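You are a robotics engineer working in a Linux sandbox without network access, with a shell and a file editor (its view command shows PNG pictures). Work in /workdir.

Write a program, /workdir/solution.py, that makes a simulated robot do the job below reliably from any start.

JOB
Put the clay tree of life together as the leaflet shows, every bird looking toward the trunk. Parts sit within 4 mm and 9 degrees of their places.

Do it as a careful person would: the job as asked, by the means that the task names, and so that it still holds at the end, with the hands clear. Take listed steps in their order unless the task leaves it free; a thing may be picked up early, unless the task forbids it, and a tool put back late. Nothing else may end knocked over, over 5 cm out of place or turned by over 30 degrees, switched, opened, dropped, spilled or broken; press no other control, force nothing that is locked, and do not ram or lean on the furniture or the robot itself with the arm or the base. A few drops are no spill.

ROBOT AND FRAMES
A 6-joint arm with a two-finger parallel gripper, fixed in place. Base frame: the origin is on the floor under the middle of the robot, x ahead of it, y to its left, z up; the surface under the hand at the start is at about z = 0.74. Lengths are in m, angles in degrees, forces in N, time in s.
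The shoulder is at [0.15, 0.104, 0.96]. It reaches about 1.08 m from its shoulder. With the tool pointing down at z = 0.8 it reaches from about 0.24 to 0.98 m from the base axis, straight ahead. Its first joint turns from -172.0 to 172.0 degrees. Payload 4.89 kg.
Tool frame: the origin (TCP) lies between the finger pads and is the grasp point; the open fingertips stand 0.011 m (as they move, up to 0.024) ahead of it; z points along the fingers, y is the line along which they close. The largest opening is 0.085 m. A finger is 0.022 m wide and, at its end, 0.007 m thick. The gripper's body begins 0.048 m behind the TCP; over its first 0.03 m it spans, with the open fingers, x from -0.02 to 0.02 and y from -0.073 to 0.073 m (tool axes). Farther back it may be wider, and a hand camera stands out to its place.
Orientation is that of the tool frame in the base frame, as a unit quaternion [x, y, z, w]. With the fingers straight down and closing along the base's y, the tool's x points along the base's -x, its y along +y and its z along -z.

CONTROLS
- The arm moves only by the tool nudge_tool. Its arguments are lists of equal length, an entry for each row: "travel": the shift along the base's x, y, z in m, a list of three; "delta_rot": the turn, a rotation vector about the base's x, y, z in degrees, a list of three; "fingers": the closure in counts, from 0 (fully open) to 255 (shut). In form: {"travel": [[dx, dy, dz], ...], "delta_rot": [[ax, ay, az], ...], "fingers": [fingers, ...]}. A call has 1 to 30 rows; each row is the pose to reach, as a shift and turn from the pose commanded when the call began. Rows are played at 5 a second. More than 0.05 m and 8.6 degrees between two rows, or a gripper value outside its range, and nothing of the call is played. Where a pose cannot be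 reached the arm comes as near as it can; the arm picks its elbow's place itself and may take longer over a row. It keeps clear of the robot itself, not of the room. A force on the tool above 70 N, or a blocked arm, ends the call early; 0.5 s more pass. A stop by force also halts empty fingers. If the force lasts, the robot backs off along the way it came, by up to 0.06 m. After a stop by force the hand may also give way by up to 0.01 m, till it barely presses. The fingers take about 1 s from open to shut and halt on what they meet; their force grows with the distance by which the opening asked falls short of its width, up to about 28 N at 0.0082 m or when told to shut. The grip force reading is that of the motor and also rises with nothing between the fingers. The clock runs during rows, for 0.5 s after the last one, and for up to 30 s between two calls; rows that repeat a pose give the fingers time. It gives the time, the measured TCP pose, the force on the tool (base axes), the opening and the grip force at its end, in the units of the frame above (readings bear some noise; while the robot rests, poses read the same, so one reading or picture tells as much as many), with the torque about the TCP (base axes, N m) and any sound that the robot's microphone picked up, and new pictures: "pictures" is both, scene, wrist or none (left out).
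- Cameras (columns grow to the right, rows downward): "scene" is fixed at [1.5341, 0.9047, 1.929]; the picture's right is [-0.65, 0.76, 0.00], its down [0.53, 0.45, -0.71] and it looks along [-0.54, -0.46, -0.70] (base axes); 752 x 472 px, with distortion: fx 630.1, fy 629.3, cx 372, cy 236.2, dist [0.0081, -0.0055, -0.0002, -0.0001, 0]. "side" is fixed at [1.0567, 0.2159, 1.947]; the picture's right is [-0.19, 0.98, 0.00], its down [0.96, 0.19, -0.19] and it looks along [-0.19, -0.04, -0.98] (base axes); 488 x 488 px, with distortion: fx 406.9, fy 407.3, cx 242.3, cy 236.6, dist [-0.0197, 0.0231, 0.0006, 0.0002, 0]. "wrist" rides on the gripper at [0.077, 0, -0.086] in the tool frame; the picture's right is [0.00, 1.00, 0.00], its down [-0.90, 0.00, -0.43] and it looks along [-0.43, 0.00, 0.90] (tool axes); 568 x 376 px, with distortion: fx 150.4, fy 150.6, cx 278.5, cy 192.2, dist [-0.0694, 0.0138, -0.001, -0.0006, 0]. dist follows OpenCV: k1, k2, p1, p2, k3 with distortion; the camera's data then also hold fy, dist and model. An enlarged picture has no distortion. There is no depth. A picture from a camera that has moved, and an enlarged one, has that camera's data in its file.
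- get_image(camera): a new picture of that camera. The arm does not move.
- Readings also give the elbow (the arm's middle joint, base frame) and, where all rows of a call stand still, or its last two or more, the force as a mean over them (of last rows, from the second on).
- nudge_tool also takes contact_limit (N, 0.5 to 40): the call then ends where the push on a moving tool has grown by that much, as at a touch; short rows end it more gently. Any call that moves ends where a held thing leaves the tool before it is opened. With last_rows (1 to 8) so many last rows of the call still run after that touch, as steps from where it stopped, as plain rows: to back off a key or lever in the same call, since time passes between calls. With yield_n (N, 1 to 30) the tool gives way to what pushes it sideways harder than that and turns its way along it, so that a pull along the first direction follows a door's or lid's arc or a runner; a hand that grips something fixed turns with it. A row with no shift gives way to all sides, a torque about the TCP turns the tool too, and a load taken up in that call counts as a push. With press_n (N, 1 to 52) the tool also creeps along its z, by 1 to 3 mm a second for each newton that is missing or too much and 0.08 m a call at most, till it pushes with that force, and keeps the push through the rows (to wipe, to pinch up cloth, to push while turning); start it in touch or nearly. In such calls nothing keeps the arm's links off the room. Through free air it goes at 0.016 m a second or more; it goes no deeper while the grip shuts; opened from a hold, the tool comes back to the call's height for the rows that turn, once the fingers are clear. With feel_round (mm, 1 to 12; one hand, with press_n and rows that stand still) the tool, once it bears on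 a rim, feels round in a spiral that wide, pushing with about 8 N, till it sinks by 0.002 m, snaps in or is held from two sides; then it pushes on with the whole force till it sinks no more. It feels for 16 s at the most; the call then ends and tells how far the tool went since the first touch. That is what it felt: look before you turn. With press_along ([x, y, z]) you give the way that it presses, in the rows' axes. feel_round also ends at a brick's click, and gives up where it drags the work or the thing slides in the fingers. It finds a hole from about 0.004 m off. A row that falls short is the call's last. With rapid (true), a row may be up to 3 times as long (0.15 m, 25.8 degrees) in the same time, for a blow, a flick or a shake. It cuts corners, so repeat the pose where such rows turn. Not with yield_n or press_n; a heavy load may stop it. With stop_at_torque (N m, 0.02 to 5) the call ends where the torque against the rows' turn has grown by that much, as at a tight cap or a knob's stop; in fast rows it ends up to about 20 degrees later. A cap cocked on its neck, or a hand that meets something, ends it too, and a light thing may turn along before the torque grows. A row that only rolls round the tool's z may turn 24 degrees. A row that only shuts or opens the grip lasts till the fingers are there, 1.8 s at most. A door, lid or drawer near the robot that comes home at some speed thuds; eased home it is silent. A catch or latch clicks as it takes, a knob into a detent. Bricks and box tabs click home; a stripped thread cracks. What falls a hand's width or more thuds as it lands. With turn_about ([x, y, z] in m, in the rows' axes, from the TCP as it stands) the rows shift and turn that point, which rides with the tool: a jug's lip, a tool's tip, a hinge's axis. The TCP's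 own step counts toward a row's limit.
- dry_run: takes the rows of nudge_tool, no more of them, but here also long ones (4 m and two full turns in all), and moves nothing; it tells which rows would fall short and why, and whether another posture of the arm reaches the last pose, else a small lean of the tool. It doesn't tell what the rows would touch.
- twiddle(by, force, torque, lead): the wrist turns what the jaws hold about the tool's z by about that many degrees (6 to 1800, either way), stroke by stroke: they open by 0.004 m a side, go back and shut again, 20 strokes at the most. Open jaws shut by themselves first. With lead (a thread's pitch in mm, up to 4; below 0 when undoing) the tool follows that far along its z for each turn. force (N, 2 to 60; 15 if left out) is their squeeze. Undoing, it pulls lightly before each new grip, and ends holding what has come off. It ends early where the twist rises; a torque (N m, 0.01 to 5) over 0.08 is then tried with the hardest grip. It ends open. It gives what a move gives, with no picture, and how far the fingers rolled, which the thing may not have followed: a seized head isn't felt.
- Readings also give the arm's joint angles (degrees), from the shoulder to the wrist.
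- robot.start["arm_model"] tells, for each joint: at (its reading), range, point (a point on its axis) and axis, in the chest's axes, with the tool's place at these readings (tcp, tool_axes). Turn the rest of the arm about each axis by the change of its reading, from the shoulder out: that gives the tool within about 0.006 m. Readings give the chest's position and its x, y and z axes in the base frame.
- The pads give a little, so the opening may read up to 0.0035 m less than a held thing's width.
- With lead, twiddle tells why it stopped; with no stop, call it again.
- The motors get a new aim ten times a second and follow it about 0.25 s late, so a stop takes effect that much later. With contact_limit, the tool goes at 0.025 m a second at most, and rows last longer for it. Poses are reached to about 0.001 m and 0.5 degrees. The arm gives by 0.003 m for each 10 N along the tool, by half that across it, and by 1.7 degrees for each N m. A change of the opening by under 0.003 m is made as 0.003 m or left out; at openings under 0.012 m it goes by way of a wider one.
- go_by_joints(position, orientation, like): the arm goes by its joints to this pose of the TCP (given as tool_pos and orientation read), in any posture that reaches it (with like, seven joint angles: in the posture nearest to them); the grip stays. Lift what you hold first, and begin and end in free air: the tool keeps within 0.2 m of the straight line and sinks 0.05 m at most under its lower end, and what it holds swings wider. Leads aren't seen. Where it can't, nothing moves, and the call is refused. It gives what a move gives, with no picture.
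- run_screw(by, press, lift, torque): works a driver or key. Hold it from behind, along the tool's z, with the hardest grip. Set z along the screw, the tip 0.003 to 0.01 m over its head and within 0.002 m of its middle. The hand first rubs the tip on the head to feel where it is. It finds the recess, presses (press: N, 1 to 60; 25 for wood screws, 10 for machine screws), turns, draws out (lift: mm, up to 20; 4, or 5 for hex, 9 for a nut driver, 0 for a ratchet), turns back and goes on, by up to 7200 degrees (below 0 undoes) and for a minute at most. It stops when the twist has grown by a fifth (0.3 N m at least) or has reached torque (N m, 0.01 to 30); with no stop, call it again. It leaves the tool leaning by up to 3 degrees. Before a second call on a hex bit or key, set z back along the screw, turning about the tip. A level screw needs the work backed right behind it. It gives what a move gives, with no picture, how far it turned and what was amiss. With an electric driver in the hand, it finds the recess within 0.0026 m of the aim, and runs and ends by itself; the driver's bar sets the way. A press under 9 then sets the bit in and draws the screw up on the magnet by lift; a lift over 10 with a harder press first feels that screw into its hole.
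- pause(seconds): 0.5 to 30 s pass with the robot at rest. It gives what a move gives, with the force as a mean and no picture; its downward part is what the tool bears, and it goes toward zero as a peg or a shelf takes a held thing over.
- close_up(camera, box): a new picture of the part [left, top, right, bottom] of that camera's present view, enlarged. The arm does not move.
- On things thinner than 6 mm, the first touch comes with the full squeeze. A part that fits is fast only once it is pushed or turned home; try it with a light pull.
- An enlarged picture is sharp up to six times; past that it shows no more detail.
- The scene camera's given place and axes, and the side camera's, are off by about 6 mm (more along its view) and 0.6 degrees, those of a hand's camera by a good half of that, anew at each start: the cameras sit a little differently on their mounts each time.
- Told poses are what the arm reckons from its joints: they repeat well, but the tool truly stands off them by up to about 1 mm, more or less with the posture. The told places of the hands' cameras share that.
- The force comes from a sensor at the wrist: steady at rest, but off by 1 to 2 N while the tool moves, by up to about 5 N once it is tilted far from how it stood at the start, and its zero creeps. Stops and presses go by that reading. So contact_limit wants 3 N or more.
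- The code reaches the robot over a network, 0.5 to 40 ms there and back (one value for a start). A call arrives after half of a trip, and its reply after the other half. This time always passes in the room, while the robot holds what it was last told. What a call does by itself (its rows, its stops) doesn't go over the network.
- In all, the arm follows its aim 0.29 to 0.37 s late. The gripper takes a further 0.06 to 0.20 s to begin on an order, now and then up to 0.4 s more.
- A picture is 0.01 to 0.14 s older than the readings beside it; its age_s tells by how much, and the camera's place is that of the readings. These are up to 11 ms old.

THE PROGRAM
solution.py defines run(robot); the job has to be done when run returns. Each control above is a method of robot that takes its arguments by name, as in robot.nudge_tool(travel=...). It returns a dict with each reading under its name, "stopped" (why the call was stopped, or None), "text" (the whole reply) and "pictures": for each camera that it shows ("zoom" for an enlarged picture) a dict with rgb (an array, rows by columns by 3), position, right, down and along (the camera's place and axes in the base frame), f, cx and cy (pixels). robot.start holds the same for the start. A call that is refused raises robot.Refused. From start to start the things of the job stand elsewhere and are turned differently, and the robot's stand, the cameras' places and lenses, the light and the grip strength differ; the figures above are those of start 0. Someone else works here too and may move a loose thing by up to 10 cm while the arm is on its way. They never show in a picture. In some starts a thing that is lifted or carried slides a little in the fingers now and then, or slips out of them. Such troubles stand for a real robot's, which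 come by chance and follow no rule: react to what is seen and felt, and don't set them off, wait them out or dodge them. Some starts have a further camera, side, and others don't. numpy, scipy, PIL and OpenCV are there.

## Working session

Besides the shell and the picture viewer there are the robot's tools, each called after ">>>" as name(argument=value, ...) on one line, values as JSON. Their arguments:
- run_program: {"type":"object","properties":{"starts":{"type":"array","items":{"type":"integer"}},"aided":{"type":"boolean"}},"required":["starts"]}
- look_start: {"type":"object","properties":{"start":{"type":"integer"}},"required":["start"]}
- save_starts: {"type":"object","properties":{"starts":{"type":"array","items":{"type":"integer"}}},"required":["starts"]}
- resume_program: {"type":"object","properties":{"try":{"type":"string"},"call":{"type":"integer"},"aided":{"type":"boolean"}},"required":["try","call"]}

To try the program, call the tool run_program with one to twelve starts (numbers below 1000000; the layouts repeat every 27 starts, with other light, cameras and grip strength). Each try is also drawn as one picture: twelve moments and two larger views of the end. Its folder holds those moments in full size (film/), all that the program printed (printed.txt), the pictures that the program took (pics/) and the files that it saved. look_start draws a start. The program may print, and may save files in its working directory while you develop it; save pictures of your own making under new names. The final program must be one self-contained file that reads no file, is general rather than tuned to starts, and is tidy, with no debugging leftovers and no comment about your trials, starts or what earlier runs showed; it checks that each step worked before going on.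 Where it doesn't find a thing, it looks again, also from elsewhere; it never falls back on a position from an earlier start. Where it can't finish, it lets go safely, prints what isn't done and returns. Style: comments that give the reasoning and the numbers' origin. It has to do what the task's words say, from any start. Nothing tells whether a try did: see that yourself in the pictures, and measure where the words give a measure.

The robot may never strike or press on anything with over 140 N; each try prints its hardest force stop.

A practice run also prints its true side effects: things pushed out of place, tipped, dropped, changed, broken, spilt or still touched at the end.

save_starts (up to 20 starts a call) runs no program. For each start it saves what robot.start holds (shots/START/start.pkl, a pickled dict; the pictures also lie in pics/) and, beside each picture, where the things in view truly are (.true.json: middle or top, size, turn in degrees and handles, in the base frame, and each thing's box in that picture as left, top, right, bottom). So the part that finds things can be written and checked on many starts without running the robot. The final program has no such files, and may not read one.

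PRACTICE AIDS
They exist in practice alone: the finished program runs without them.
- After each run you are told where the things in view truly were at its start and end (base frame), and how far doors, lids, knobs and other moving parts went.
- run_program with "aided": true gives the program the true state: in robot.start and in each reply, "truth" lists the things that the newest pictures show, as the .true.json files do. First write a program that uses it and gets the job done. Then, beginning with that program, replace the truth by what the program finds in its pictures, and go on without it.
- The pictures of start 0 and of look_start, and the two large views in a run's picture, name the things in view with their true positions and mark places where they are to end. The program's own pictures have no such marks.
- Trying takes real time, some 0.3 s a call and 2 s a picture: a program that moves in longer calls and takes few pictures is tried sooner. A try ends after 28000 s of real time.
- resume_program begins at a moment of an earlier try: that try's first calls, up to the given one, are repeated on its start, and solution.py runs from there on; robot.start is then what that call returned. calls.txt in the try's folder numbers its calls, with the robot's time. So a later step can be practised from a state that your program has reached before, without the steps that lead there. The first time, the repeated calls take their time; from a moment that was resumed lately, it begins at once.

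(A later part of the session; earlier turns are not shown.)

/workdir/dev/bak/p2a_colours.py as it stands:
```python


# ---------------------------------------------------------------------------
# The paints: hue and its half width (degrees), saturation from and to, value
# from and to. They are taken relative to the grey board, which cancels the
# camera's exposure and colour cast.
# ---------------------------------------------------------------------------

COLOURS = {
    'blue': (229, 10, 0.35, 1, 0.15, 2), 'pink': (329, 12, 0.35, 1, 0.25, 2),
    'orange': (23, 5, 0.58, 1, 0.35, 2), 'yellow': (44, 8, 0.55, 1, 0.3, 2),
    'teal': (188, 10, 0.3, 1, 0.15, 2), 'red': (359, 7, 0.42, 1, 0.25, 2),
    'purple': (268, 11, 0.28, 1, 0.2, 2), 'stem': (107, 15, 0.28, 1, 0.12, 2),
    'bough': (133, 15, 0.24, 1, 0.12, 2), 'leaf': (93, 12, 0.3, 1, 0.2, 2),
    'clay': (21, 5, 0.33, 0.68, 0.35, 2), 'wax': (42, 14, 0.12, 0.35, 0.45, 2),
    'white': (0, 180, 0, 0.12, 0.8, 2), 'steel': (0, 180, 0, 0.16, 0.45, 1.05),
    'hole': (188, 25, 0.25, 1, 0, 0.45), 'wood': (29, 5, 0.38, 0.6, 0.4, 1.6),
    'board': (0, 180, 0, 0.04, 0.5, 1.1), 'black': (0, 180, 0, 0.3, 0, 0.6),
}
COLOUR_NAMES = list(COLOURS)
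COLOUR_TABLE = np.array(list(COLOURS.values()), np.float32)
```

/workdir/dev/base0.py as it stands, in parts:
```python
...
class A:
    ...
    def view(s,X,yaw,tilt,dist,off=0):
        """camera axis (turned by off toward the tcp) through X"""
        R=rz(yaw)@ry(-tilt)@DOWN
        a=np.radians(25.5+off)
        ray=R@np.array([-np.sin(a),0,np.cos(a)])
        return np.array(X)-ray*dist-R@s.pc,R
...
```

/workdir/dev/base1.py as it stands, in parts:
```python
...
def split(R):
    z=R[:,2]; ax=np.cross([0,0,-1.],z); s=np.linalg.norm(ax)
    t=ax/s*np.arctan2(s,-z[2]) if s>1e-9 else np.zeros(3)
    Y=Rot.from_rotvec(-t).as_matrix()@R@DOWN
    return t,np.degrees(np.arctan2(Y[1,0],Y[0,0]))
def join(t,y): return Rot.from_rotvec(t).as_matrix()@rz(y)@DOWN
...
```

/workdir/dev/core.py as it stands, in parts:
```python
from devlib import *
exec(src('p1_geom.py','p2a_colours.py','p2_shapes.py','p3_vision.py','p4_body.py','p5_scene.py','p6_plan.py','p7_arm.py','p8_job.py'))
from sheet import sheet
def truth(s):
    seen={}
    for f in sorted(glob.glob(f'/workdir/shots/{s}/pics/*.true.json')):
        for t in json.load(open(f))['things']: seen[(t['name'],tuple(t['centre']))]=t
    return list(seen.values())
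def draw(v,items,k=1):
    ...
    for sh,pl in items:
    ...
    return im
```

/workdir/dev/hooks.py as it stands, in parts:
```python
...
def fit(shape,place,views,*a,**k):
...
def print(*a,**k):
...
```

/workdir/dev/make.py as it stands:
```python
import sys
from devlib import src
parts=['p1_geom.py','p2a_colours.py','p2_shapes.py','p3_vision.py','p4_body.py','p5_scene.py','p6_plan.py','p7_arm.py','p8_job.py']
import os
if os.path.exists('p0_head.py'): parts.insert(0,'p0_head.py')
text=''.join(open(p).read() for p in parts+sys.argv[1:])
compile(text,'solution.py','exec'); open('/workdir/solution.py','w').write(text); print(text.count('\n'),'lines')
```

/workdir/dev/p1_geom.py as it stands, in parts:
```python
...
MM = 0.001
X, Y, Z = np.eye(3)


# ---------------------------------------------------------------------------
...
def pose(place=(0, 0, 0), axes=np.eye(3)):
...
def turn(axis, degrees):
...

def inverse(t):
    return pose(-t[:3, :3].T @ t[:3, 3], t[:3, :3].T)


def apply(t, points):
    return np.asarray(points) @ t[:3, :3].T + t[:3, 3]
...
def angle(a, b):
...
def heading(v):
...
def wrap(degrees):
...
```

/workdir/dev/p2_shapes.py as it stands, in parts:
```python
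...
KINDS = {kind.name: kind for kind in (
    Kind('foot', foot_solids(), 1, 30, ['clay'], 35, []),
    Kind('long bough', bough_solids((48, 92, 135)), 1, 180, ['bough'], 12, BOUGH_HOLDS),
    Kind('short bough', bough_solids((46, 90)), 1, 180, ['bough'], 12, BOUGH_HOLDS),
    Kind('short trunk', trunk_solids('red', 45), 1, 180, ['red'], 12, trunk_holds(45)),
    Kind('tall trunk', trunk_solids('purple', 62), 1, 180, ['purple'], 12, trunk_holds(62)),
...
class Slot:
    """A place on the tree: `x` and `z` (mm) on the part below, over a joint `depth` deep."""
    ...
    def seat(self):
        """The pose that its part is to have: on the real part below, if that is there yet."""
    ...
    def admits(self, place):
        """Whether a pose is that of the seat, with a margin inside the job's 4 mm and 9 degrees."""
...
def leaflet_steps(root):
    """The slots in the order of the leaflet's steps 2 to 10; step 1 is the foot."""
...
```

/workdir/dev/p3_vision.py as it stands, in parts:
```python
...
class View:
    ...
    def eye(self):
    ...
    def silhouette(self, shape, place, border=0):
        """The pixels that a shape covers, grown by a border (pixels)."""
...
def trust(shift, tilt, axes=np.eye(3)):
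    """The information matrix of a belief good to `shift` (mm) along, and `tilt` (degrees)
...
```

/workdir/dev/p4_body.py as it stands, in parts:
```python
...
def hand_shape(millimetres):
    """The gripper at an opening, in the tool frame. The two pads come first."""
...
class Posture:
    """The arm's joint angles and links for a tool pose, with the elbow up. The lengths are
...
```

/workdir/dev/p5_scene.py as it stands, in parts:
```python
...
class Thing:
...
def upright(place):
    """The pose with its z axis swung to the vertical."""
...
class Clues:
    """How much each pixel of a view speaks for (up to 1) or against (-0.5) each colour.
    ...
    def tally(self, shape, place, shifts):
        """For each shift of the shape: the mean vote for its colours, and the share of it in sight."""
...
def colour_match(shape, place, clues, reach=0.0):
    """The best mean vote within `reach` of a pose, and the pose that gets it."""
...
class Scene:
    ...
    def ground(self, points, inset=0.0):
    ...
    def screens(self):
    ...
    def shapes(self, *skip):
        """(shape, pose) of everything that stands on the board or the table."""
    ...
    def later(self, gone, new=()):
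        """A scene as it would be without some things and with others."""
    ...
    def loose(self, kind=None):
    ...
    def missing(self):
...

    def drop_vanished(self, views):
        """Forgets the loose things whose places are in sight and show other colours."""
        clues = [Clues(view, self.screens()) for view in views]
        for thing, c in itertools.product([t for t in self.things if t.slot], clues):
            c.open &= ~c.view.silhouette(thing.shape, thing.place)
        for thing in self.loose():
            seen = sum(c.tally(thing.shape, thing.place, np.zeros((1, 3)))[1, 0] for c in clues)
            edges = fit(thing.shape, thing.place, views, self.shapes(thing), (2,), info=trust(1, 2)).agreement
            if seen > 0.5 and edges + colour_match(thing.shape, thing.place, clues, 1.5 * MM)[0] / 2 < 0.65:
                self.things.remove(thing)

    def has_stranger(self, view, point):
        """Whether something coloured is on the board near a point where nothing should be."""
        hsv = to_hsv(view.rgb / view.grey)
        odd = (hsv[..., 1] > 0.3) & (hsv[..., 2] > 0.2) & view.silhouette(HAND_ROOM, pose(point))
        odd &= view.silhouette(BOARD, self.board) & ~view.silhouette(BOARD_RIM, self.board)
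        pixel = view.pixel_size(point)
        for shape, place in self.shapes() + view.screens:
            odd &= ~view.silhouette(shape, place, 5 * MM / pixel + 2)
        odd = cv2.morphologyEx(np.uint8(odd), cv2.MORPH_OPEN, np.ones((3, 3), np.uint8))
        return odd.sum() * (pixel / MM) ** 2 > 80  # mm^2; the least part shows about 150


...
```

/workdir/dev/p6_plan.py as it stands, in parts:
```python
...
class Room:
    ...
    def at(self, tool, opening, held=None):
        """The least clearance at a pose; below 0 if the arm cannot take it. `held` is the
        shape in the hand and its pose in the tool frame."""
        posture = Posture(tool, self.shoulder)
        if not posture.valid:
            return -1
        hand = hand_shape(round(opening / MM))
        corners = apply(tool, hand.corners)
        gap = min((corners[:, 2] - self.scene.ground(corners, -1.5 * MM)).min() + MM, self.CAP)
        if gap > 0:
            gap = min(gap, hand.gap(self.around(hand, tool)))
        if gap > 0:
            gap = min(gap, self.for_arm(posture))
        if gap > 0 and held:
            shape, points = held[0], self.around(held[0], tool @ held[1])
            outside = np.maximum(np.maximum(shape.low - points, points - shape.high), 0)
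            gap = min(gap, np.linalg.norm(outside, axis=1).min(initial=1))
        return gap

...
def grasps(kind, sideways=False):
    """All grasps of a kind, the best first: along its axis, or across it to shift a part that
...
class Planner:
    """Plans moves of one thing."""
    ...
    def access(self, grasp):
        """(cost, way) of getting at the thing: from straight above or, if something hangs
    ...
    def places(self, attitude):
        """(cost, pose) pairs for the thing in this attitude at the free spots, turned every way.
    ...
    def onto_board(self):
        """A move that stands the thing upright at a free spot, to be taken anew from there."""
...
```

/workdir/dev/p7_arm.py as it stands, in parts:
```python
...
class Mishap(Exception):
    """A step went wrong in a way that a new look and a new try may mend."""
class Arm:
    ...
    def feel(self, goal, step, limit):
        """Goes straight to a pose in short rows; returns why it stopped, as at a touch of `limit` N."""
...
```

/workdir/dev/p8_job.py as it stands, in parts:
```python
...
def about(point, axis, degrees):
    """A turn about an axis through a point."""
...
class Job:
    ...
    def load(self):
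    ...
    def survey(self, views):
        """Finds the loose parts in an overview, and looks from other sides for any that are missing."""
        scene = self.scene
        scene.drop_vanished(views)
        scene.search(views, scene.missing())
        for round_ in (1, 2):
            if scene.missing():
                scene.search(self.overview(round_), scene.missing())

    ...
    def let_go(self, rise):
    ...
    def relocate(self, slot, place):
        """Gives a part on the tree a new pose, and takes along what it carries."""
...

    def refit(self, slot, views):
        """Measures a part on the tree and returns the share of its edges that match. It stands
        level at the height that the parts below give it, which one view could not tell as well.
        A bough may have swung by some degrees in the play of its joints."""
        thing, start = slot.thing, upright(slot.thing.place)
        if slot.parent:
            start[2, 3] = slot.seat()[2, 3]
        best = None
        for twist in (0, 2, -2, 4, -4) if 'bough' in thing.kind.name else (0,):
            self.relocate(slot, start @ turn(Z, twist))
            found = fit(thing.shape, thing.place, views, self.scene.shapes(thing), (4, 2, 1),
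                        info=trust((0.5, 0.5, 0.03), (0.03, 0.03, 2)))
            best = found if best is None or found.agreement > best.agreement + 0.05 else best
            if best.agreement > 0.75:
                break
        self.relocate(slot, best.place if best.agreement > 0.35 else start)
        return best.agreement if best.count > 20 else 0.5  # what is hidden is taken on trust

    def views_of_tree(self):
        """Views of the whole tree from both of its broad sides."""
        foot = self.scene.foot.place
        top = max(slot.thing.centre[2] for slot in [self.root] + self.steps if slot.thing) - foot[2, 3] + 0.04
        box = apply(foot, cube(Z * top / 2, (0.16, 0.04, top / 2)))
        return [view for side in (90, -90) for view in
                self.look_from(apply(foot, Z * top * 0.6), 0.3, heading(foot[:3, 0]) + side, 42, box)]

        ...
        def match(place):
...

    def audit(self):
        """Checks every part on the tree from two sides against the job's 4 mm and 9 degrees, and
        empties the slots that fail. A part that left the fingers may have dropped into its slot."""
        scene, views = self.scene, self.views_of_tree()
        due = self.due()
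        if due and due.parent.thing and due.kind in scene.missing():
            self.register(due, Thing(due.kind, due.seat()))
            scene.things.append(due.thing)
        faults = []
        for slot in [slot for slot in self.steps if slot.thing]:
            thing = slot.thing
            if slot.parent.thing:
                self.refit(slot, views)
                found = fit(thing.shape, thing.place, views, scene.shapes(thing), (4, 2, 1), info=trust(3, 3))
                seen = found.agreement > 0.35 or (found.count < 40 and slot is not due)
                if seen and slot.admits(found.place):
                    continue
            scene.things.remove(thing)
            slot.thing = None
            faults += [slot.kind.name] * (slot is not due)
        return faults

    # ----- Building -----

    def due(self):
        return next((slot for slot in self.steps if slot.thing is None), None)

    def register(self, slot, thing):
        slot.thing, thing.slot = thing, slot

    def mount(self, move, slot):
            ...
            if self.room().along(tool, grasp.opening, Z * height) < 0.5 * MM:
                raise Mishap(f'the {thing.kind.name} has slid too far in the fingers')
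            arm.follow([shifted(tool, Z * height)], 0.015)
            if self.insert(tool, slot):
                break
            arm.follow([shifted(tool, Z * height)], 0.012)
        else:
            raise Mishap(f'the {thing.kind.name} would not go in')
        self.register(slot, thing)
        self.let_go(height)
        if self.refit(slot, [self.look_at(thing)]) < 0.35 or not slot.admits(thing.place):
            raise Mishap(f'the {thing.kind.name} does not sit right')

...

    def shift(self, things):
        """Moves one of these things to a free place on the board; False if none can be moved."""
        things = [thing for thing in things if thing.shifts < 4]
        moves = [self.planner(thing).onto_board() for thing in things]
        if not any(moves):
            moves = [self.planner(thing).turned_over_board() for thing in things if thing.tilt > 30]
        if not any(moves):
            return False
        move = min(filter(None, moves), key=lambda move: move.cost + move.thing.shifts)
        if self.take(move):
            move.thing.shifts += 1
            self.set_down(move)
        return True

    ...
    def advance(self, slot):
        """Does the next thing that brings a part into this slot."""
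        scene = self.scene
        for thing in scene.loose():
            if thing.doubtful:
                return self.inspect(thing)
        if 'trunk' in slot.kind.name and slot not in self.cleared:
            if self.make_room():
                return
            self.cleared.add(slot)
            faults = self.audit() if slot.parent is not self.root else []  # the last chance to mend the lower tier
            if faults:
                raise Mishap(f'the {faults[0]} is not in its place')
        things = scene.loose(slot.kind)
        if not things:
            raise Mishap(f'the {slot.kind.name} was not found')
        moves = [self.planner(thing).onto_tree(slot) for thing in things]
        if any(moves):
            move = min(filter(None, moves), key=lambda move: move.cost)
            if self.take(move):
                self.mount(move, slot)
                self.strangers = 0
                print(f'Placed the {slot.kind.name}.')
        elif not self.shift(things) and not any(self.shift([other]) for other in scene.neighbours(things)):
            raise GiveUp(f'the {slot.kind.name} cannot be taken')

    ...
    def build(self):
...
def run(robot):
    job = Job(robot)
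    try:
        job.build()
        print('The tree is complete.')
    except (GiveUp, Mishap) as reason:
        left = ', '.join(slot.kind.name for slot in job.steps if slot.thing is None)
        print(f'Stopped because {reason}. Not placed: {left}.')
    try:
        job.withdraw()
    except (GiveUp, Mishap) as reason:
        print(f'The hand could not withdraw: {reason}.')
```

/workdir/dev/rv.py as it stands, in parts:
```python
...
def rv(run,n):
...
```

View /tmp/m.png

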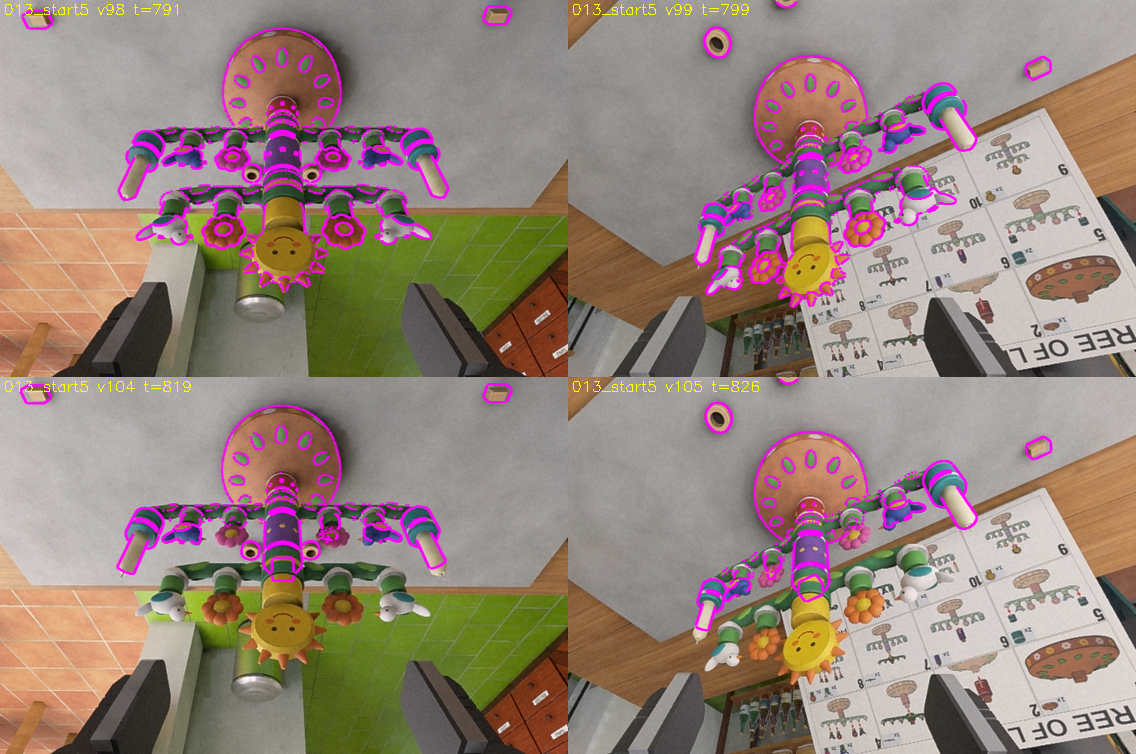

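```bash
cd /workdir/dev; python - <<'E'
from rv import *
for n in (57,92,98,104):
    v=rv('013_start5',n)
    print(n,[f'{k[:7]} {abs(p[:3,:3]@p[:3,:3].T-np.eye(3)).max():.0e}' for k,p,on in v.d['things'] if on])
E
grep "refit\|feel\|Placed\|load" ../runs/013_start7/log.txt | head -42 | cut -c1-170
```

```text
57 ['foot 4e-14', 'short t 1e-13', 'long bo 9e-09', 'pink fl 9e-09', 'pink fl 9e-09', 'blue bi 9e-09', 'blue bi 9e-09', 'cup 8e-09', 'cup 9e-15']
92 ['foot 4e-14', 'short t 1e-12', 'long bo 7e-07', 'pink fl 1e-06', 'pink fl 1e-06', 'blue bi 1e-06', 'blue bi 1e-06', 'cup 1e-05', 'cup 1e-06', 'tall tr 1e-13', 'short b 1e-08', 'orange  1e-08', 'orange  1e-08', 'white b 1e-08', 'white b 1e-08', 'sun 1e-14', 'candle 1e-15']
98 ['foot 4e-14', 'short t 1e-12', 'long bo 7e-07', 'pink fl 1e-06', 'pink fl 1e-06', 'blue bi 1e-06', 'blue bi 1e-06', 'cup 1e-05', 'cup 1e-05', 'tall tr 1e-13', 'short b 1e-08', 'orange  1e-08', 'orange  1e-08', 'white b 1e-08', 'white b 1e-08', 'sun 1e-14', 'candle 1e-14', 'candle 3e-14']
104 ['foot 3e-13', 'short t 1e-11', 'long bo 9e-05', 'pink fl 8e-04', 'blue bi 8e-04', 'blue bi 8e-04', 'cup 9e-04', 'cup 9e-04', 'tall tr 8e-04', 'short b 1e-01', 'orange  5e-01', 'orange  5e-01', 'white b 5e-01', 'white b 5e-01', 'sun 5e-01', 'candle 8e-03', 'candle 8e-03']
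[ 127]    load v17 (0.2,-0.4,-0.0)(-0.2,0.0,-0.4) 1.00/437 1.00/441 1.00/439 w 13.9
[ 137]    feel from (-0.3,0.1,9.6) to (-0.3,0.1,5.9) F(0.5,-0.2,0.4) stopped in row 12: the force on the tool changed by as much 
[ 163]    load v21 (-0.1,0.0,-0.0)(-0.1,0.1,0.4) 1.00/456 0.99/463 0.99/463 w 34.0
[ 163]    refit foot v21 1.00/384 seat moved (-0.3,-0.3,-0.0)(-0.0,0.0,0.0) twist 0.0
[ 178]    feel from (0.1,0.0,20.2) to (0.3,0.1,1.2) F(0.4,-0.5,2.5) 
[ 181]    refit short trunk v22 0.96/435 moved (0.1,0.4,-0.2)(-0.1,-0.1,0.0) off (0.1,0.3,-0.0)(-0.0,-0.0,0.1) twist 0.1
[ 181] >> Placed the short trunk.
[ 206]    load v25 (-0.5,-0.0,0.0)(-0.1,0.1,-0.6) 0.80/361 0.75/360 0.79/361 w 11.9
[ 206]    refit short trunk v25 0.92/51 seat moved (0.7,0.1,-0.0)(0.0,0.0,-2.3) twist -2.2
[ 222]    feel from (-0.3,-0.3,19.9) to (0.5,-0.4,0.9) F(0.1,-0.6,1.4) 
[ 226]    refit long bough v26 0.81/453 moved (0.1,0.3,0.1)(0.0,-0.1,0.1) off (-0.4,0.0,0.0)(-0.0,0.0,-0.0) twist -2.2
[ 226] >> Placed the long bough.
[ 248]    load v29 (0.0,-0.1,0.0)(0.4,0.1,0.1) 0.90/471 0.91/469 0.91/470 w 18.2
[ 248]    refit long bough v29 0.94/245 seat moved (-0.3,-0.7,-0.0)(0.0,-0.0,0.0) twist -2.2
[ 257]    feel from (-0.0,0.4,15.3) to (-0.1,0.3,0.8) F(0.4,-1.1,2.0) 
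[ 261]    refit pink flower v30 0.97/463 moved (0.3,-0.3,0.2)(0.1,-0.0,0.1) off (0.4,-0.2,0.0)(-0.0,0.0,0.3) twist -1.9
[ 261] >> Placed the pink flower.
[ 283]    load v33 (0.2,0.0,0.0)(0.5,0.5,0.1) 0.87/475 0.85/476 0.86/470 w 18.2
[ 283]    refit long bough v33 0.88/221 seat moved (-0.3,-0.8,-0.0)(0.0,-0.0,0.1) twist -2.1
[ 296]    feel from (-0.0,0.4,15.1) to (0.3,-0.1,0.6) F(0.4,-0.2,1.4) 
[ 300]    refit pink flower v34 0.98/459 moved (0.0,-0.2,0.4)(-0.2,-0.2,0.1) off (-0.2,0.2,0.0)(-0.0,0.0,0.1) twist -2.0
[ 300] >> Placed the pink flower.
[ 326]    load v37 (0.0,0.2,0.0)(0.1,0.2,0.0) 0.92/421 0.92/422 0.92/425 w 18.2
[ 326]    refit long bough v37 0.94/223 seat moved (-0.5,-0.9,-0.0)(0.0,-0.0,0.1) twist -2.0
[ 334]    feel from (0.3,0.1,15.1) to (0.1,0.0,0.4) F(0.0,-0.3,-0.1) 
[ 338]    refit blue bird v39 0.96/458 moved (-0.1,0.4,0.6)(0.1,0.2,-0.0) off (-0.2,0.3,-0.0)(-0.0,-0.0,-0.1) twist -2.0
[ 338] >> Placed the blue bird.
[ 364]    load v42 (0.5,-0.2,0.0)(0.0,-0.1,0.1) 0.88/426 0.91/426 0.90/423 w 18.2
[ 364]    refit long bough v42 0.93/227 seat moved (-0.7,-0.8,0.0)(0.0,0.0,-0.1) twist -2.1
[ 379]    feel from (0.4,0.5,14.8) to (0.0,0.0,0.2) F(0.4,0.1,0.3) 
[ 383]    refit blue bird v44 0.94/461 moved (0.1,-0.3,0.8)(0.1,-0.0,0.0) off (-0.2,-0.4,0.0)(-0.0,-0.0,0.2) twist -1.9
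[ 383] >> Placed the blue bird.
[ 407]    load v47 (0.1,0.1,-0.0)(-0.1,-0.0,0.2) 0.90/501 0.90/498 0.90/499 w 27.7
[ 407]    refit long bough v47 0.93/183 seat moved (-0.1,-1.6,0.0)(-0.0,0.0,0.3) twist -1.7
[ 416]    feel from (-0.3,-0.1,15.4) to (-0.2,0.1,0.6) F(0.0,-0.7,-0.7) 
[ 420]    refit cup v49 0.93/554 moved (-0.4,-0.4,0.4)(-0.3,-0.1,-0.8) off (-0.6,-0.0,-0.0)(0.0,-0.0,-0.8) twist -2.5
[ 420] >> Placed the cup.
[ 447]    load v53 (0.1,0.0,-0.0)(-0.2,-0.1,0.2) 0.86/500 0.85/500 0.85/500 w 27.7
[ 447]    refit long bough v53 0.79/182 seat moved (0.4,-0.6,0.0)(-0.0,0.0,-0.2) twist -1.9
[ 456]    feel from (-0.2,0.2,14.7) to (-0.1,0.1,0.2) F(0.2,-0.6,-0.2) 
[ 460]    refit cup v55 0.99/550 moved (-0.1,-0.0,0.8)(-0.1,-0.2,0.0) off (-0.2,-0.3,-0.0)(-0.0,-0.0,105.0) twist -76.9
[ 460] >> Placed the cup.
```

```bash
cd /workdir/dev; python - <<'E'
s=open('p1_geom.py').read()
s=s.replace('''def inverse(t):
    return pose(-t[:3, :3].T @ t[:3, 3], t[:3, :3].T)


''','')
s=s.replace("X, Y, Z = np.eye(3)\n","X, Y, Z = np.eye(3)\ninverse = np.linalg.inv\n")
open('p1_geom.py','w').write(s)

s=open('p8_job.py').read()
a=s.index('    def refit(self'); b=s.index('    def views_of_tree')
s=s[:a]+'''    def refit(self, slot, views):
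        """Measures a part on the tree and returns the share of its edges that match. It stands
        level at the height that the parts below give it, which one view could not tell as well.
        A bough may have swung by some degrees in the play of its joints; a trunk hardly shows its spin."""
        thing, start = slot.thing, upright(slot.thing.place)
        if slot.parent:
            start[2, 3] = slot.seat()[2, 3]
        info = trust((0.5, 0.5, 0.03), (0.03, 0.03, 0.1 if 'trunk' in thing.kind.name else 2))
        best = None
        for twist in (0, 2, -2, 4, -4) if 'bough' in thing.kind.name else (0,):
            self.relocate(slot, start @ turn(Z, twist))
            found = fit(thing.shape, thing.place, views, self.scene.shapes(thing), (4, 2, 1), info=info)
            best = found if best is None or found.agreement > best.agreement + 0.05 else best
            if best.agreement > 0.75:
                break
        self.relocate(slot, best.place if best.agreement > 0.35 else start)
        return best.agreement if best.count > 20 else 0.5  # what is hidden is taken on trust

'''+s[b:]
a=s.index('    def audit(self'); b=s.index('    # ----- Building')
s=s[:a]+'''    def audit(self):
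        """Checks the tree from two sides. Slots whose parts are gone are emptied, and a part that
        left the fingers may have dropped into its slot. Returns the slots whose parts sit badly."""
        scene, views, due = self.scene, self.views_of_tree(), self.due()
        if due and due.parent.thing and due.kind in scene.missing():
            self.register(due, Thing(due.kind, due.seat()))
            scene.things.append(due.thing)
        filled, askew = [slot for slot in self.steps if slot.thing], []
        for slot in filled:
            thing = slot.thing
            self.refit(slot, views)
            if any(other.parent is slot for other in filled):
                continue  # the parts that it carries vouch for it
            found = fit(thing.shape, thing.place, views, scene.shapes(thing), (4, 2, 1), info=trust(2, 2))
            if found.agreement > 0.5 and slot.admits(found.place):
                continue
            if slot is due or scene.has_vanished(thing, views):
                scene.things.remove(thing)
                slot.thing = None
            elif found.count > 100:
                askew.append(slot)
        return askew

'''+s[b:]
s=s.replace('''        self.register(slot, thing)
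        self.let_go(height)
''','''        self.register(slot, thing)
        self.straighten(slot)
        self.let_go(height)
''')
s=s.replace('''    def shift(self, things):''','''    def straighten(self, slot):
        """Swings a bough that has turned in the play of its joints back in line with the foot,
        by a part far out on it that the hand still holds. One degree is 2.4 mm at the cups."""
        foot, bough = self.scene.foot.place, slot.parent.thing.place
        twist = wrap(2 * (heading(bough[:3, 0]) - heading(foot[:3, 0]))) / 2
        if abs(slot.offset[0, 3]) > 0.06 and abs(twist) > 0.8:
            back = about(foot[:3, 3], Z, -twist)
            if not self.arm.feel(back @ self.arm.aim, 0.8 * MM, 3):
                self.relocate(slot.parent, back @ bough)

    def shift(self, things):''')
s=s.replace('''            self.cleared.add(slot)
            faults = self.audit() if slot.parent is not self.root else []  # the last chance to mend the lower tier
            if faults:
                raise Mishap(f'the {faults[0]} is not in its place')
''','''            self.cleared.add(slot)
            if slot.parent is not self.root:
                self.audit()  # the last chance to mend the lower tier
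            return
''')
s=s.replace('''                else:
                    faults = self.audit()
                    if not faults:
                        return
                    raise Mishap(f'the {faults[0]} is not in its place')
''','''                else:
                    askew = self.audit()
                    if not self.due():
                        return askew
''')
s=s.replace('''        job.build()
        print('The tree is complete.')
''','''        askew = ', '.join(slot.kind.name for slot in job.build())
        print(f'All parts are on, but these may not sit right: {askew}.' if askew else 'The tree is complete.')
''')
s=s.replace('''        scene.drop_vanished(views)
''','''        scene.things = [t for t in scene.things if t.slot or not scene.has_vanished(t, views)]
''')
s=s.replace('''        self.register(slot, thing)
        self.straighten(slot)
        self.let_go(height)
''','''        self.straighten(slot)
        self.register(slot, thing)
        self.let_go(height)
''')
open('p8_job.py','w').write(s)

s=open('p5_scene.py').read()
a=s.index('    def drop_vanished'); b=s.index('    def has_stranger')
s=s[:a]+'''    def has_vanished(self, thing, views):
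        """Whether a thing's place is in sight, and shows neither its edges nor its colours."""
        clues = [Clues(view, self.screens()) for view in views]
        for c, other in itertools.product(clues, self.things):
            if other is not thing and other.slot and not thing.slot:
                c.open &= ~c.view.silhouette(other.shape, other.place)
        seen = sum(c.tally(thing.shape, thing.place, np.zeros((1, 3)))[1, 0] for c in clues)
        edges = fit(thing.shape, thing.place, views, self.shapes(thing), (2,), info=trust(1, 2)).agreement
        merit = edges + colour_match(thing.shape, thing.place, clues, 1.5 * MM)[0] / 2
        return seen > 0.5 and merit < (0.35 if thing.slot else 0.65)

'''+s[b:]
open('p5_scene.py','w').write(s)
E
cat > t_audit.py <<'E'
from rv import *
import types
def job_from(v):
    J=Job.__new__(Job); sc=v.scene(); J.scene=sc; J.root=Slot('foot',None,0,0,0); J.steps=leaflet_steps(J.root)
    for t in sc.things: t.place=pose(t.place[:3,3],Rotation.from_matrix(t.place[:3,:3]).as_matrix())
    J.register(J.root,sc.foot)
    for s,i in zip(J.steps,v.d['slots']):
        if i is not None: J.register(s,sc.things[i])
    return J
if __name__=='__main__':
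  for a in sys.argv[1:]:
    run,n=a.split(':'); n=int(n); vs=[rv(run,n-1),rv(run,n)]; J=job_from(vs[0]); J.views_of_tree=lambda:vs
    print(a,[s.kind.name for s in J.audit()],J.due() and J.due().kind.name)
    sc=J.scene
    for s in J.steps:
        t=s.thing
        if t and not any(o.parent is s and o.thing for o in J.steps):
            f=fit(t.shape,t.place,vs,sc.shapes(t),(4,2,1),info=trust(2,2)); off=inverse(s.seat())@f.place
            cl=[Clues(v,sc.screens()) for v in vs]
            def mer(p): return fit(t.shape,p,vs,sc.shapes(t),(2,),info=trust(1,2)).agreement+colour_match(t.shape,p,cl,1.5*MM)[0]/2
            print(f'   {t.kind.name:14s} {f.agreement:.2f}/{f.count} {np.linalg.norm(off[:3,3])*1000:.1f}mm {angle(off[:3,2],Z):.1f}d  merit {mer(t.place):.2f}  elsewhere',*[f'{mer(t.place@pose(d)):.2f}' for d in ((0,0.03,0),(0,-0.03,0),(0,0,0.012),(0,0,0.005))])
E
export OMP_NUM_THREADS=1 OPENBLAS_NUM_THREADS=1
python t_audit.py 013_start5:99 013_start7:102 013_start1:92 013_start9:112
```

```text
013_start5:99 [] None
   pink flower    0.99/328 0.3mm 0.5d  merit 1.38  elsewhere -0.24 -0.25 0.14 0.88
   pink flower    0.98/308 0.5mm 0.4d  merit 1.38  elsewhere -0.24 -0.25 0.11 0.89
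   blue bird      0.82/318 0.5mm 0.7d  merit 1.19  elsewhere -0.25 -0.25 0.05 0.71
   blue bird      0.85/275 0.7mm 0.3d  merit 1.24  elsewhere -0.25 -0.25 0.04 0.81
   orange flower  0.95/453 0.4mm 0.3d  merit 1.34  elsewhere -0.20 -0.17 0.14 0.51
   orange flower  0.98/405 0.4mm 0.3d  merit 1.39  elsewhere -0.02 -0.16 0.21 0.60
   white bird     0.86/421 0.5mm 1.0d  merit 1.19  elsewhere 0.20 0.15 0.27 0.51
   white bird     0.94/344 0.7mm 0.5d  merit 1.31  elsewhere -0.17 -0.05 0.06 0.52
   sun            0.95/786 0.5mm 0.2d  merit 1.39  elsewhere 0.19 0.18 0.43 0.53
   candle         0.96/253 0.9mm 0.7d  merit 1.24  elsewhere -0.02 0.14 0.92 1.03
   candle         0.95/228 0.9mm 0.4d  merit 1.23  elsewhere 0.16 0.00 0.88 1.06
013_start7:102 [] None
   pink flower    0.96/337 1.2mm 0.4d  merit 1.30  elsewhere -0.24 -0.24 0.09 0.53
   pink flower    0.95/330 1.2mm 0.4d  merit 1.32  elsewhere -0.25 -0.24 0.10 0.55
   blue bird      0.78/317 1.2mm 0.8d  merit 1.11  elsewhere -0.25 -0.25 -0.02 0.41
   blue bird      0.81/292 0.9mm 0.4d  merit 1.16  elsewhere -0.25 -0.25 -0.01 0.54
   orange flower  0.88/451 0.7mm 0.4d  merit 1.26  elsewhere -0.20 -0.17 0.07 0.39
   orange flower  0.90/438 0.5mm 0.7d  merit 1.29  elsewhere -0.18 -0.17 0.04 0.41
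   white bird     0.77/410 1.3mm 1.8d  merit 1.05  elsewhere 0.21 -0.04 0.13 0.41
   white bird     0.85/378 0.8mm 1.0d  merit 1.19  elsewhere -0.18 -0.12 -0.00 0.36
   sun            0.75/757 0.4mm 0.5d  merit 1.19  elsewhere 0.17 0.20 0.35 0.44
   candle         0.54/252 1.6mm 0.9d  merit 0.76  elsewhere -0.18 -0.15 0.61 0.64
   candle         0.95/244 0.6mm 0.3d  merit 1.17  elsewhere -0.19 -0.22 0.84 0.94
013_start1:92 [] None
   pink flower    0.99/329 0.7mm 0.5d  merit 1.37  elsewhere -0.25 -0.25 0.12 0.65
   pink flower    0.96/301 0.4mm 0.0d  merit 1.34  elsewhere -0.24 -0.25 0.11 0.71
   blue bird      0.81/316 0.8mm 0.4d  merit 1.17  elsewhere -0.25 -0.25 0.02 0.54
   blue bird      0.82/272 0.2mm 0.3d  merit 1.20  elsewhere -0.25 -0.25 0.02 0.76
   orange flower  0.98/438 0.5mm 0.2d  merit 1.36  elsewhere -0.21 -0.20 0.09 0.43
   orange flower  0.97/407 0.4mm 0.2d  merit 1.37  elsewhere -0.18 -0.19 0.10 0.57
   white bird     0.83/405 0.7mm 0.5d  merit 1.13  elsewhere 0.29 0.03 0.18 0.42
   white bird     0.93/347 0.5mm 0.4d  merit 1.30  elsewhere -0.16 -0.02 0.01 0.48
   sun            0.96/768 0.3mm 0.1d  merit 1.40  elsewhere 0.17 0.17 0.41 0.49
   candle         0.91/249 0.7mm 0.4d  merit 1.18  elsewhere -0.14 -0.22 0.90 1.00
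   candle         0.96/227 0.4mm 0.3d  merit 1.23  elsewhere 0.16 -0.02 0.87 1.03
013_start9:112 [] None
   pink flower    0.98/330 0.8mm 0.2d  merit 1.36  elsewhere -0.24 -0.24 0.13 0.56
   pink flower    0.99/317 0.7mm 0.2d  merit 1.38  elsewhere -0.25 -0.25 0.13 0.61
   blue bird      0.83/309 0.8mm 0.3d  merit 1.22  elsewhere -0.25 -0.25 0.02 0.47
   blue bird      0.85/285 1.0mm 0.5d  merit 1.20  elsewhere -0.25 -0.23 0.01 0.58
   orange flower  0.98/456 0.2mm 0.0d  merit 1.38  elsewhere -0.19 -0.17 0.10 0.44
   orange flower  0.97/435 0.5mm 0.4d  merit 1.40  elsewhere -0.14 -0.16 0.10 0.48
   white bird     0.88/408 0.3mm 0.1d  merit 1.20  elsewhere 0.24 0.11 0.22 0.45
   white bird     0.93/370 0.4mm 0.3d  merit 1.28  elsewhere -0.19 -0.02 -0.03 0.37
   sun            0.97/763 0.2mm 0.1d  merit 1.40  elsewhere 0.22 0.22 0.41 0.50
   candle         0.94/252 0.8mm 0.8d  merit 1.25  elsewhere -0.22 -0.14 0.94 1.07
   candle         1.00/239 0.9mm 0.4d  merit 1.31  elsewhere -0.02 0.10 0.97 1.07
```

```bash
cd /workdir/dev; python make.py hooks.py; export OMP_NUM_THREADS=1 OPENBLAS_NUM_THREADS=1; cat > t_stuck.py <<'E'
from core import *
SH=np.array([0.06,0,0.96])
D={**pickle.load(open('sa.pkl','rb')),**pickle.load(open('sb.pkl','rb'))}
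b,lf,th=D[4]; sc=Scene(b); sc.leaflet=lf; sc.things=[Thing(KINDS[k],p) for k,p in th]
t=[t for t in sc.things if t.tilt>30][0]
print(t.kind.name,t.centre,t.tilt,np.round(t.place,2),'reach',np.linalg.norm((t.centre-SH)[:2]))
P=Planner(sc,SH,t)
for side in (False,True):
    n=0
    for g in grasps(t.kind,side):
        tool=t.place@g.tool
        c,w=P.access(g)
        if w is not None:
            n+=1
            if n<12: print(side,g.azimuth,g.pitch,g.width,g.manner,round(g.cost,1),round(c,1),'lean',round(angle(tool[:3,2],-Z)))
    print(side,n)
import pickle
S=pickle.load(open('/workdir/shots/4/start.pkl','rb')); print(np.add(S['chest position'],S['arm_model']['point'][0]))
E
python t_stuck.py; cd ..; ls shots/4/pics
```

```text
2161 lines
orange flower [0.68377851 0.69680778 0.74705468] 99.15736247990158 [[-0.99  0.07 -0.1   0.69]
 [-0.09  0.17  0.98  0.67]
 [ 0.09  0.98 -0.16  0.75]
 [ 0.    0.    0.    1.  ]] reach 0.9352222770426306
False 0
True 75 100 0.018000000000000002 1 0.9 0.4 lean 10
True 255 -100 0.018000000000000002 1 0.9 0.4 lean 10
True 75 100 0.018000000000000002 1 1.3 0.0 lean 10
True 255 -100 0.018000000000000002 1 1.3 0.0 lean 10
True 90 130 0.018000000000000002 1 2.3 1.1 lean 31
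True 270 -130 0.018000000000000002 1 2.3 1.1 lean 31
True 6
[0.0601 0.     0.9599]
000_scene.json
000_scene.png
000_scene.true.json
000_side.json
000_side.png
000_side.true.json
000_wrist.json
000_wrist.png
000_wrist.true.json
```

View /workdir/shots/4/pics/000_scene.png

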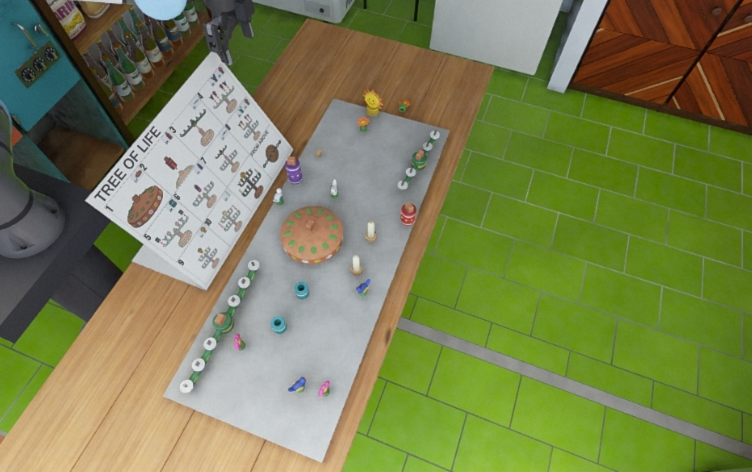

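```bash
cd /workdir/dev; export OMP_NUM_THREADS=1 OPENBLAS_NUM_THREADS=1; cat >> t_stuck.py <<'E'
sc2=sc.later([u for u in sc.loose() if u is not t])
P=Planner(sc2,SH,t)
pl=P.places(pose(axes=t.place[:3,:3])); print(len(pl))
for _,goal in pl[:8]:
    t0=time.time()
    m=P.best(grasps(t.kind,True),lambda g:[(0,goal)])
    there=Thing(t.kind,goal); Q=Planner(sc2.later([t],[there]),SH,there)
    acc=[(g.azimuth,g.pitch,round(g.width*1000),round(g.cost,1),round(Q.access(g)[0],1)) for g in grasps(t.kind) if Q.access(g)[1] is not None]
    m2=Q.onto_board()
    print(np.round(goal[:3,3],2),round(heading(goal[:3,2])),m and round(m.cost,1),len(acc),acc[:4],m2 and round(m2.cost,1),round(time.time()-t0,1))
E
python t_stuck.py | tail -10
```

```text
[0.0601 0.     0.9599]
32
[0.55 0.52 0.76] 96 1.4 18 [(75, 40, 18, 2.3, np.float64(1.2)), (255, -40, 18, 2.3, np.float64(1.2)), (90, 60, 18, 2.6, np.float64(1.3)), (270, -60, 18, 2.6, np.float64(1.3))] None 0.6
[0.56 0.53 0.76] 141 1.5 16 [(90, 40, 18, 2.3, np.float64(0.4)), (270, -40, 18, 2.3, np.float64(0.4)), (90, 60, 18, 2.6, np.float64(1.3)), (270, -60, 18, 2.6, np.float64(1.3))] None 0.6
[0.57 0.55 0.76] -174 1.5 0 [] None 0.4
[0.56 0.56 0.76] -129 1.6 0 [] None 0.4
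[0.54 0.57 0.76] -84 1.6 15 [(255, -40, 18, 2.3, np.float64(1.2)), (90, 60, 18, 2.6, np.float64(1.3)), (270, -60, 18, 2.6, np.float64(1.3)), (75, 50, 18, 2.7, np.float64(0.6))] None 0.6
[0.53 0.56 0.76] -39 1.5 18 [(255, -40, 18, 2.3, np.float64(1.2)), (270, -40, 18, 2.3, np.float64(0.4)), (90, 60, 18, 2.6, np.float64(1.3)), (270, -60, 18, 2.6, np.float64(1.3))] None 0.6
[0.52 0.54 0.76] 6 1.5 14 [(90, 60, 18, 2.6, np.float64(1.3)), (270, -60, 18, 2.6, np.float64(1.3)), (90, 50, 18, 2.7, 0.0), (270, -50, 18, 2.7, 0.0)] None 0.5
[0.53 0.53 0.76] 51 1.4 10 [(90, 60, 18, 2.6, np.float64(1.3)), (270, -60, 18, 2.6, np.float64(1.3)), (90, 70, 18, 2.9, np.float64(0.9)), (270, -70, 18, 2.9, np.float64(0.9))] None 0.4
```

```bash
cd /workdir/dev; export OMP_NUM_THREADS=1 OPENBLAS_NUM_THREADS=1; cat >> t_stuck.py <<'E'
print()
goal=pl[0][1]; there=Thing(t.kind,goal); Q=Planner(sc2.later([t],[there]),SH,there)
for g in grasps(t.kind):
    if Q.access(g)[1] is not None and g.pitch>0:
        ps=Q.places(turn(Z,-g.azimuth))
        r=[(Posture(p@g.tool,SH).valid,round(Q.without.at(p@g.tool,g.opening)*1000,1),round(Q.without.at(p@g.tool,g.width)*1000,1)) for _,p in ps]
        print(g.azimuth,g.pitch,round(g.width*1000),round(g.cost,1),np.round(g.tool[:3,3]*1000,1),round(g.opening*1000),max(r),'lowest',round(apply(g.tool,hand_shape(round(g.width/MM)).corners)[:,2].min()*1000,1))
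E
python t_stuck.py | tail -10; diff <(grep -n "pads\b" -B2 -A3 bak/p6_plan.py) <(grep -n "pads\b" -B2 -A3 p6_plan.py) | head -30; grep -n "HOLDS = " -A1 bak/p2_shapes.py
```

```text
75 40 18 2.3 [ 5.  18.8 18.6] 27 (np.True_, np.float64(-5.7), np.float64(-6.1)) lowest -7.2
90 60 18 2.6 [ 0.  19.7 13.7] 27 (np.True_, np.float64(-6.7), np.float64(-6.9)) lowest -8.0
75 50 18 2.7 [ 5.5 20.5 15. ] 27 (np.True_, np.float64(-7.7), np.float64(-8.0)) lowest -9.1
90 50 18 2.7 [ 0.  21.2 15. ] 27 (np.True_, np.float64(-7.7), np.float64(-8.0)) lowest -9.1
90 70 18 2.9 [ 0.  20.5 10.2] 27 (np.True_, np.float64(-7.5), np.float64(-7.6)) lowest -11.5
75 60 18 3.0 [ 5.8 21.5 11.2] 27 (np.True_, np.float64(-9.2), np.float64(-9.4)) lowest -10.5
90 60 18 3.0 [ 0.  22.3 11.2] 27 (np.True_, np.float64(-9.2), np.float64(-9.4)) lowest -10.5
75 70 18 3.3 [ 5.9 21.9  7.3] 27 (np.True_, np.float64(-10.4), np.float64(-10.6)) lowest -14.4
90 70 18 3.3 [ 0.  22.7  7.3] 27 (np.True_, np.float64(-10.4), np.float64(-10.6)) lowest -14.4
8,13c8,13
< 143-def grasps(kind, sideways=False):
< 144-    """All grasps of a kind, the best first: along its axis, or across it to shift a part that
< 145:    lies, and in the middle of the pads. A corner of the pads keeps a pitched hand off the ground."""
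< 146-    found = []
< 147-    for hold in kind.holds:
< 148-        _, depth, _, directions, cost, manner = hold
---
> 148-def grasps(kind, sideways=False):
> 149-    """All grasps of a kind, the best first: along its axis, or across it to shift a part that
> 150:    lies, and in the middle of the pads. A corner of the pads keeps a pitched hand off the ground."""
> 151-    found = []
> 152-    for hold in kind.holds:
> 153-        _, depth, _, directions, cost, manner = hold
15,24c15,24
< 153-            pitches = [(side, lean) for side in (90, -90) for lean in leans if manner != SWIVEL]
< 154-        for azimuth, (side, lean) in itertools.product(azimuths, pitches):
< 155:            pads = [(depth, 0, 0)]
< 156-            if sideways or abs(lean) > 15:
< 157:                pads += [(4, 0, 0.4), (4, 4, 0.6), (4, -4, 0.6), (3, 7.5, 1), (3, -7.5, 1)]
< 158-            found += [Grasp(kind.shape, hold, azimuth, side + lean, deep, aside, cost + abs(lean) / 30 + extra)
< 159:                      for deep, aside, extra in pads]
< 160-    return sorted(found, key=lambda grasp: grasp.cost)
< 161-
< 162-
---
> 158-            pitches = [(side, lean) for side in (90, -90) for lean in leans if manner != SWIVEL]
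> 159-        for azimuth, (side, lean) in itertools.product(azimuths, pitches):
> 160:            pads = [(depth, 0, 0)]
> 161-            if sideways or abs(lean) > 15:
96:STEM_HOLDS = [(11, 5, 18, [0], 0, FIRM), (11, 5, 18, [15], 0.3, SWIVEL),
97-              (11, 5, 18, [30], 0.8, SWIVEL), (11, 5, 18, [42], 1.4, SWIVEL), (7, 5, 18, [75, 90], 0, PINCH)]
98:BIRD_HOLDS = STEM_HOLDS + [(34, 12, 43, [90], 0.8, PINCH)]
99:FLOWER_HOLDS = STEM_HOLDS + [(29, 7, 32, [90], 0.6, PINCH), (29, 7, 11, [0], 1, PINCH)]
100:SUN_HOLDS = [(44, 12, 14.2, [0], 0, FIRM), (13, 6, 32, [0, 15], 0.3, FIRM), (11, 5, 32, [60, 75, 90], 0.5, PINCH),
101-             (44, 12, 14.2, [15, 30], 1, SWIVEL), (44, 12, 14.2, [42], 1.6, SWIVEL), (44, 8, 64, [90], 1.5, PINCH)]
102:BOUGH_HOLDS = [(39, 5, 12, [0], 0, FIRM), (39, 5, 18, [90], 0.4, FIRM), (20, 8, 36, [0, 15, 30, 45], 0.5, FIRM)]
103-
```

```bash
cd /workdir/dev; export OMP_NUM_THREADS=1 OPENBLAS_NUM_THREADS=1; cat >> t_stuck.py <<'E'
print('---')
print(np.round(goal,3), 'centre above ground',apply(goal,(0,0,0.029))[2]-sc.level)
for g in grasps(t.kind):
    tool=goal@g.tool
    if g.width>0.03 and g.azimuth==90 and g.pitch>=40:
        print(g.pitch,round(g.cost,1),g.opening,Posture(tool,SH).valid,round(angle(tool[:3,2],-Z)),round(Q.without.at(tool,g.width)*1000,1),round(Q.with_it.at(tool,g.opening or .04)*1000,1))
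E
python t_stuck.py | sed -n '/---/,$p'
```

```text
---
[[-0.992  0.071 -0.1    0.545]
 [-0.087  0.167  0.982  0.522]
 [ 0.086  0.983 -0.159  0.763]
 [ 0.     0.     0.     1.   ]] centre above ground 0.006272590918046994
40 1.9 0.041 False 59 -1000 -1000
50 2.3 0.041 True 49 -7.6 -7.3
40 2.3 0.041 False 59 -1000 -1000
40 2.5 0.041 False 59 -1000 -1000
40 2.5 0.041 False 59 -1000 -1000
60 2.6 0.041 True 39 -7.0 -6.7
50 2.7 0.041 True 49 -5.6 -5.3
50 2.9 0.041 True 49 -2.6 -2.3
50 2.9 0.041 False 49 -1000 -1000
40 2.9 0.041 False 59 -1000 -1000
40 2.9 0.041 False 59 -1000 -1000
70 2.9 0.041 True 30 -6.1 -5.7
60 3.0 0.041 True 39 -4.7 -4.3
60 3.2 0.041 True 39 -2.2 -1.8
60 3.2 0.041 True 39 -7.2 -6.9
50 3.3 0.041 True 49 -2.6 -2.6
50 3.3 0.041 False 49 -1000 -1000
70 3.3 0.041 True 30 -3.5 -3.0
70 3.5 0.041 True 30 -1.6 -1.1
70 3.5 0.041 True 30 -5.5 -5.0
60 3.6 0.041 True 39 0.8 1.2
60 3.6 0.041 True 39 -8.7 -8.3
70 3.9 0.041 True 30 1.0 1.5
70 3.9 0.041 True 30 -6.3 -5.8
```

```bash
cd /workdir/dev; export OMP_NUM_THREADS=1 OPENBLAS_NUM_THREADS=1; python - <<'E'
s=open('p6_plan.py').read()
s=s.replace("""        gap = min((corners[:, 2] - self.scene.ground(corners, -1.5 * MM)).min() + MM, self.CAP)
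""","""        # The ground's level is well known, and brushing it does no harm: it gets 2 mm of grace.
        gap = min((corners[:, 2] - self.scene.ground(corners, -1.5 * MM)).min() + 2 * MM, self.CAP)
""")
open('p6_plan.py','w').write(s)
E
python -u t_plan.py 4 | grep -v "TREE c=0.[0-9] az=[0-9]* p=0 w=[0-9]* roll [-0-9>]*$" ; python -u t_plan.py 4 | grep "orange"; python make.py hooks.py
```

```text
fk/ik 8.881784197001252e-14
--- layout 4
EARLY white bird 0 (np.float64(0.1), 0, 0, 0.018000000000000002, 0, array([-0.18, -0.1 , -0.  ])) 0.1
cup              0.3s TREE c=0.4 az=0 p=10 w=28 roll -2>-91
candle           1.6s TREE c=0.5 az=225 p=-10 w=14 roll 136>114
candle           0.8s TREE c=0.4 az=75 p=-10 w=14 roll -79>-100
orange flower    0.0s TREE c=0.1 az=0 p=0 w=18 roll 4>103
orange flower    2.8s TURN c=1.0 az=255 p=-100 w=18 m=1 tilt=99 r=0.94 | BOARD c=5.2 az=90 p=60 w=32 m=1 tilt=99 r=0.73 | TREE c=0.2 az=180 p=0 w=18 roll 30>-86
2162 lines
```

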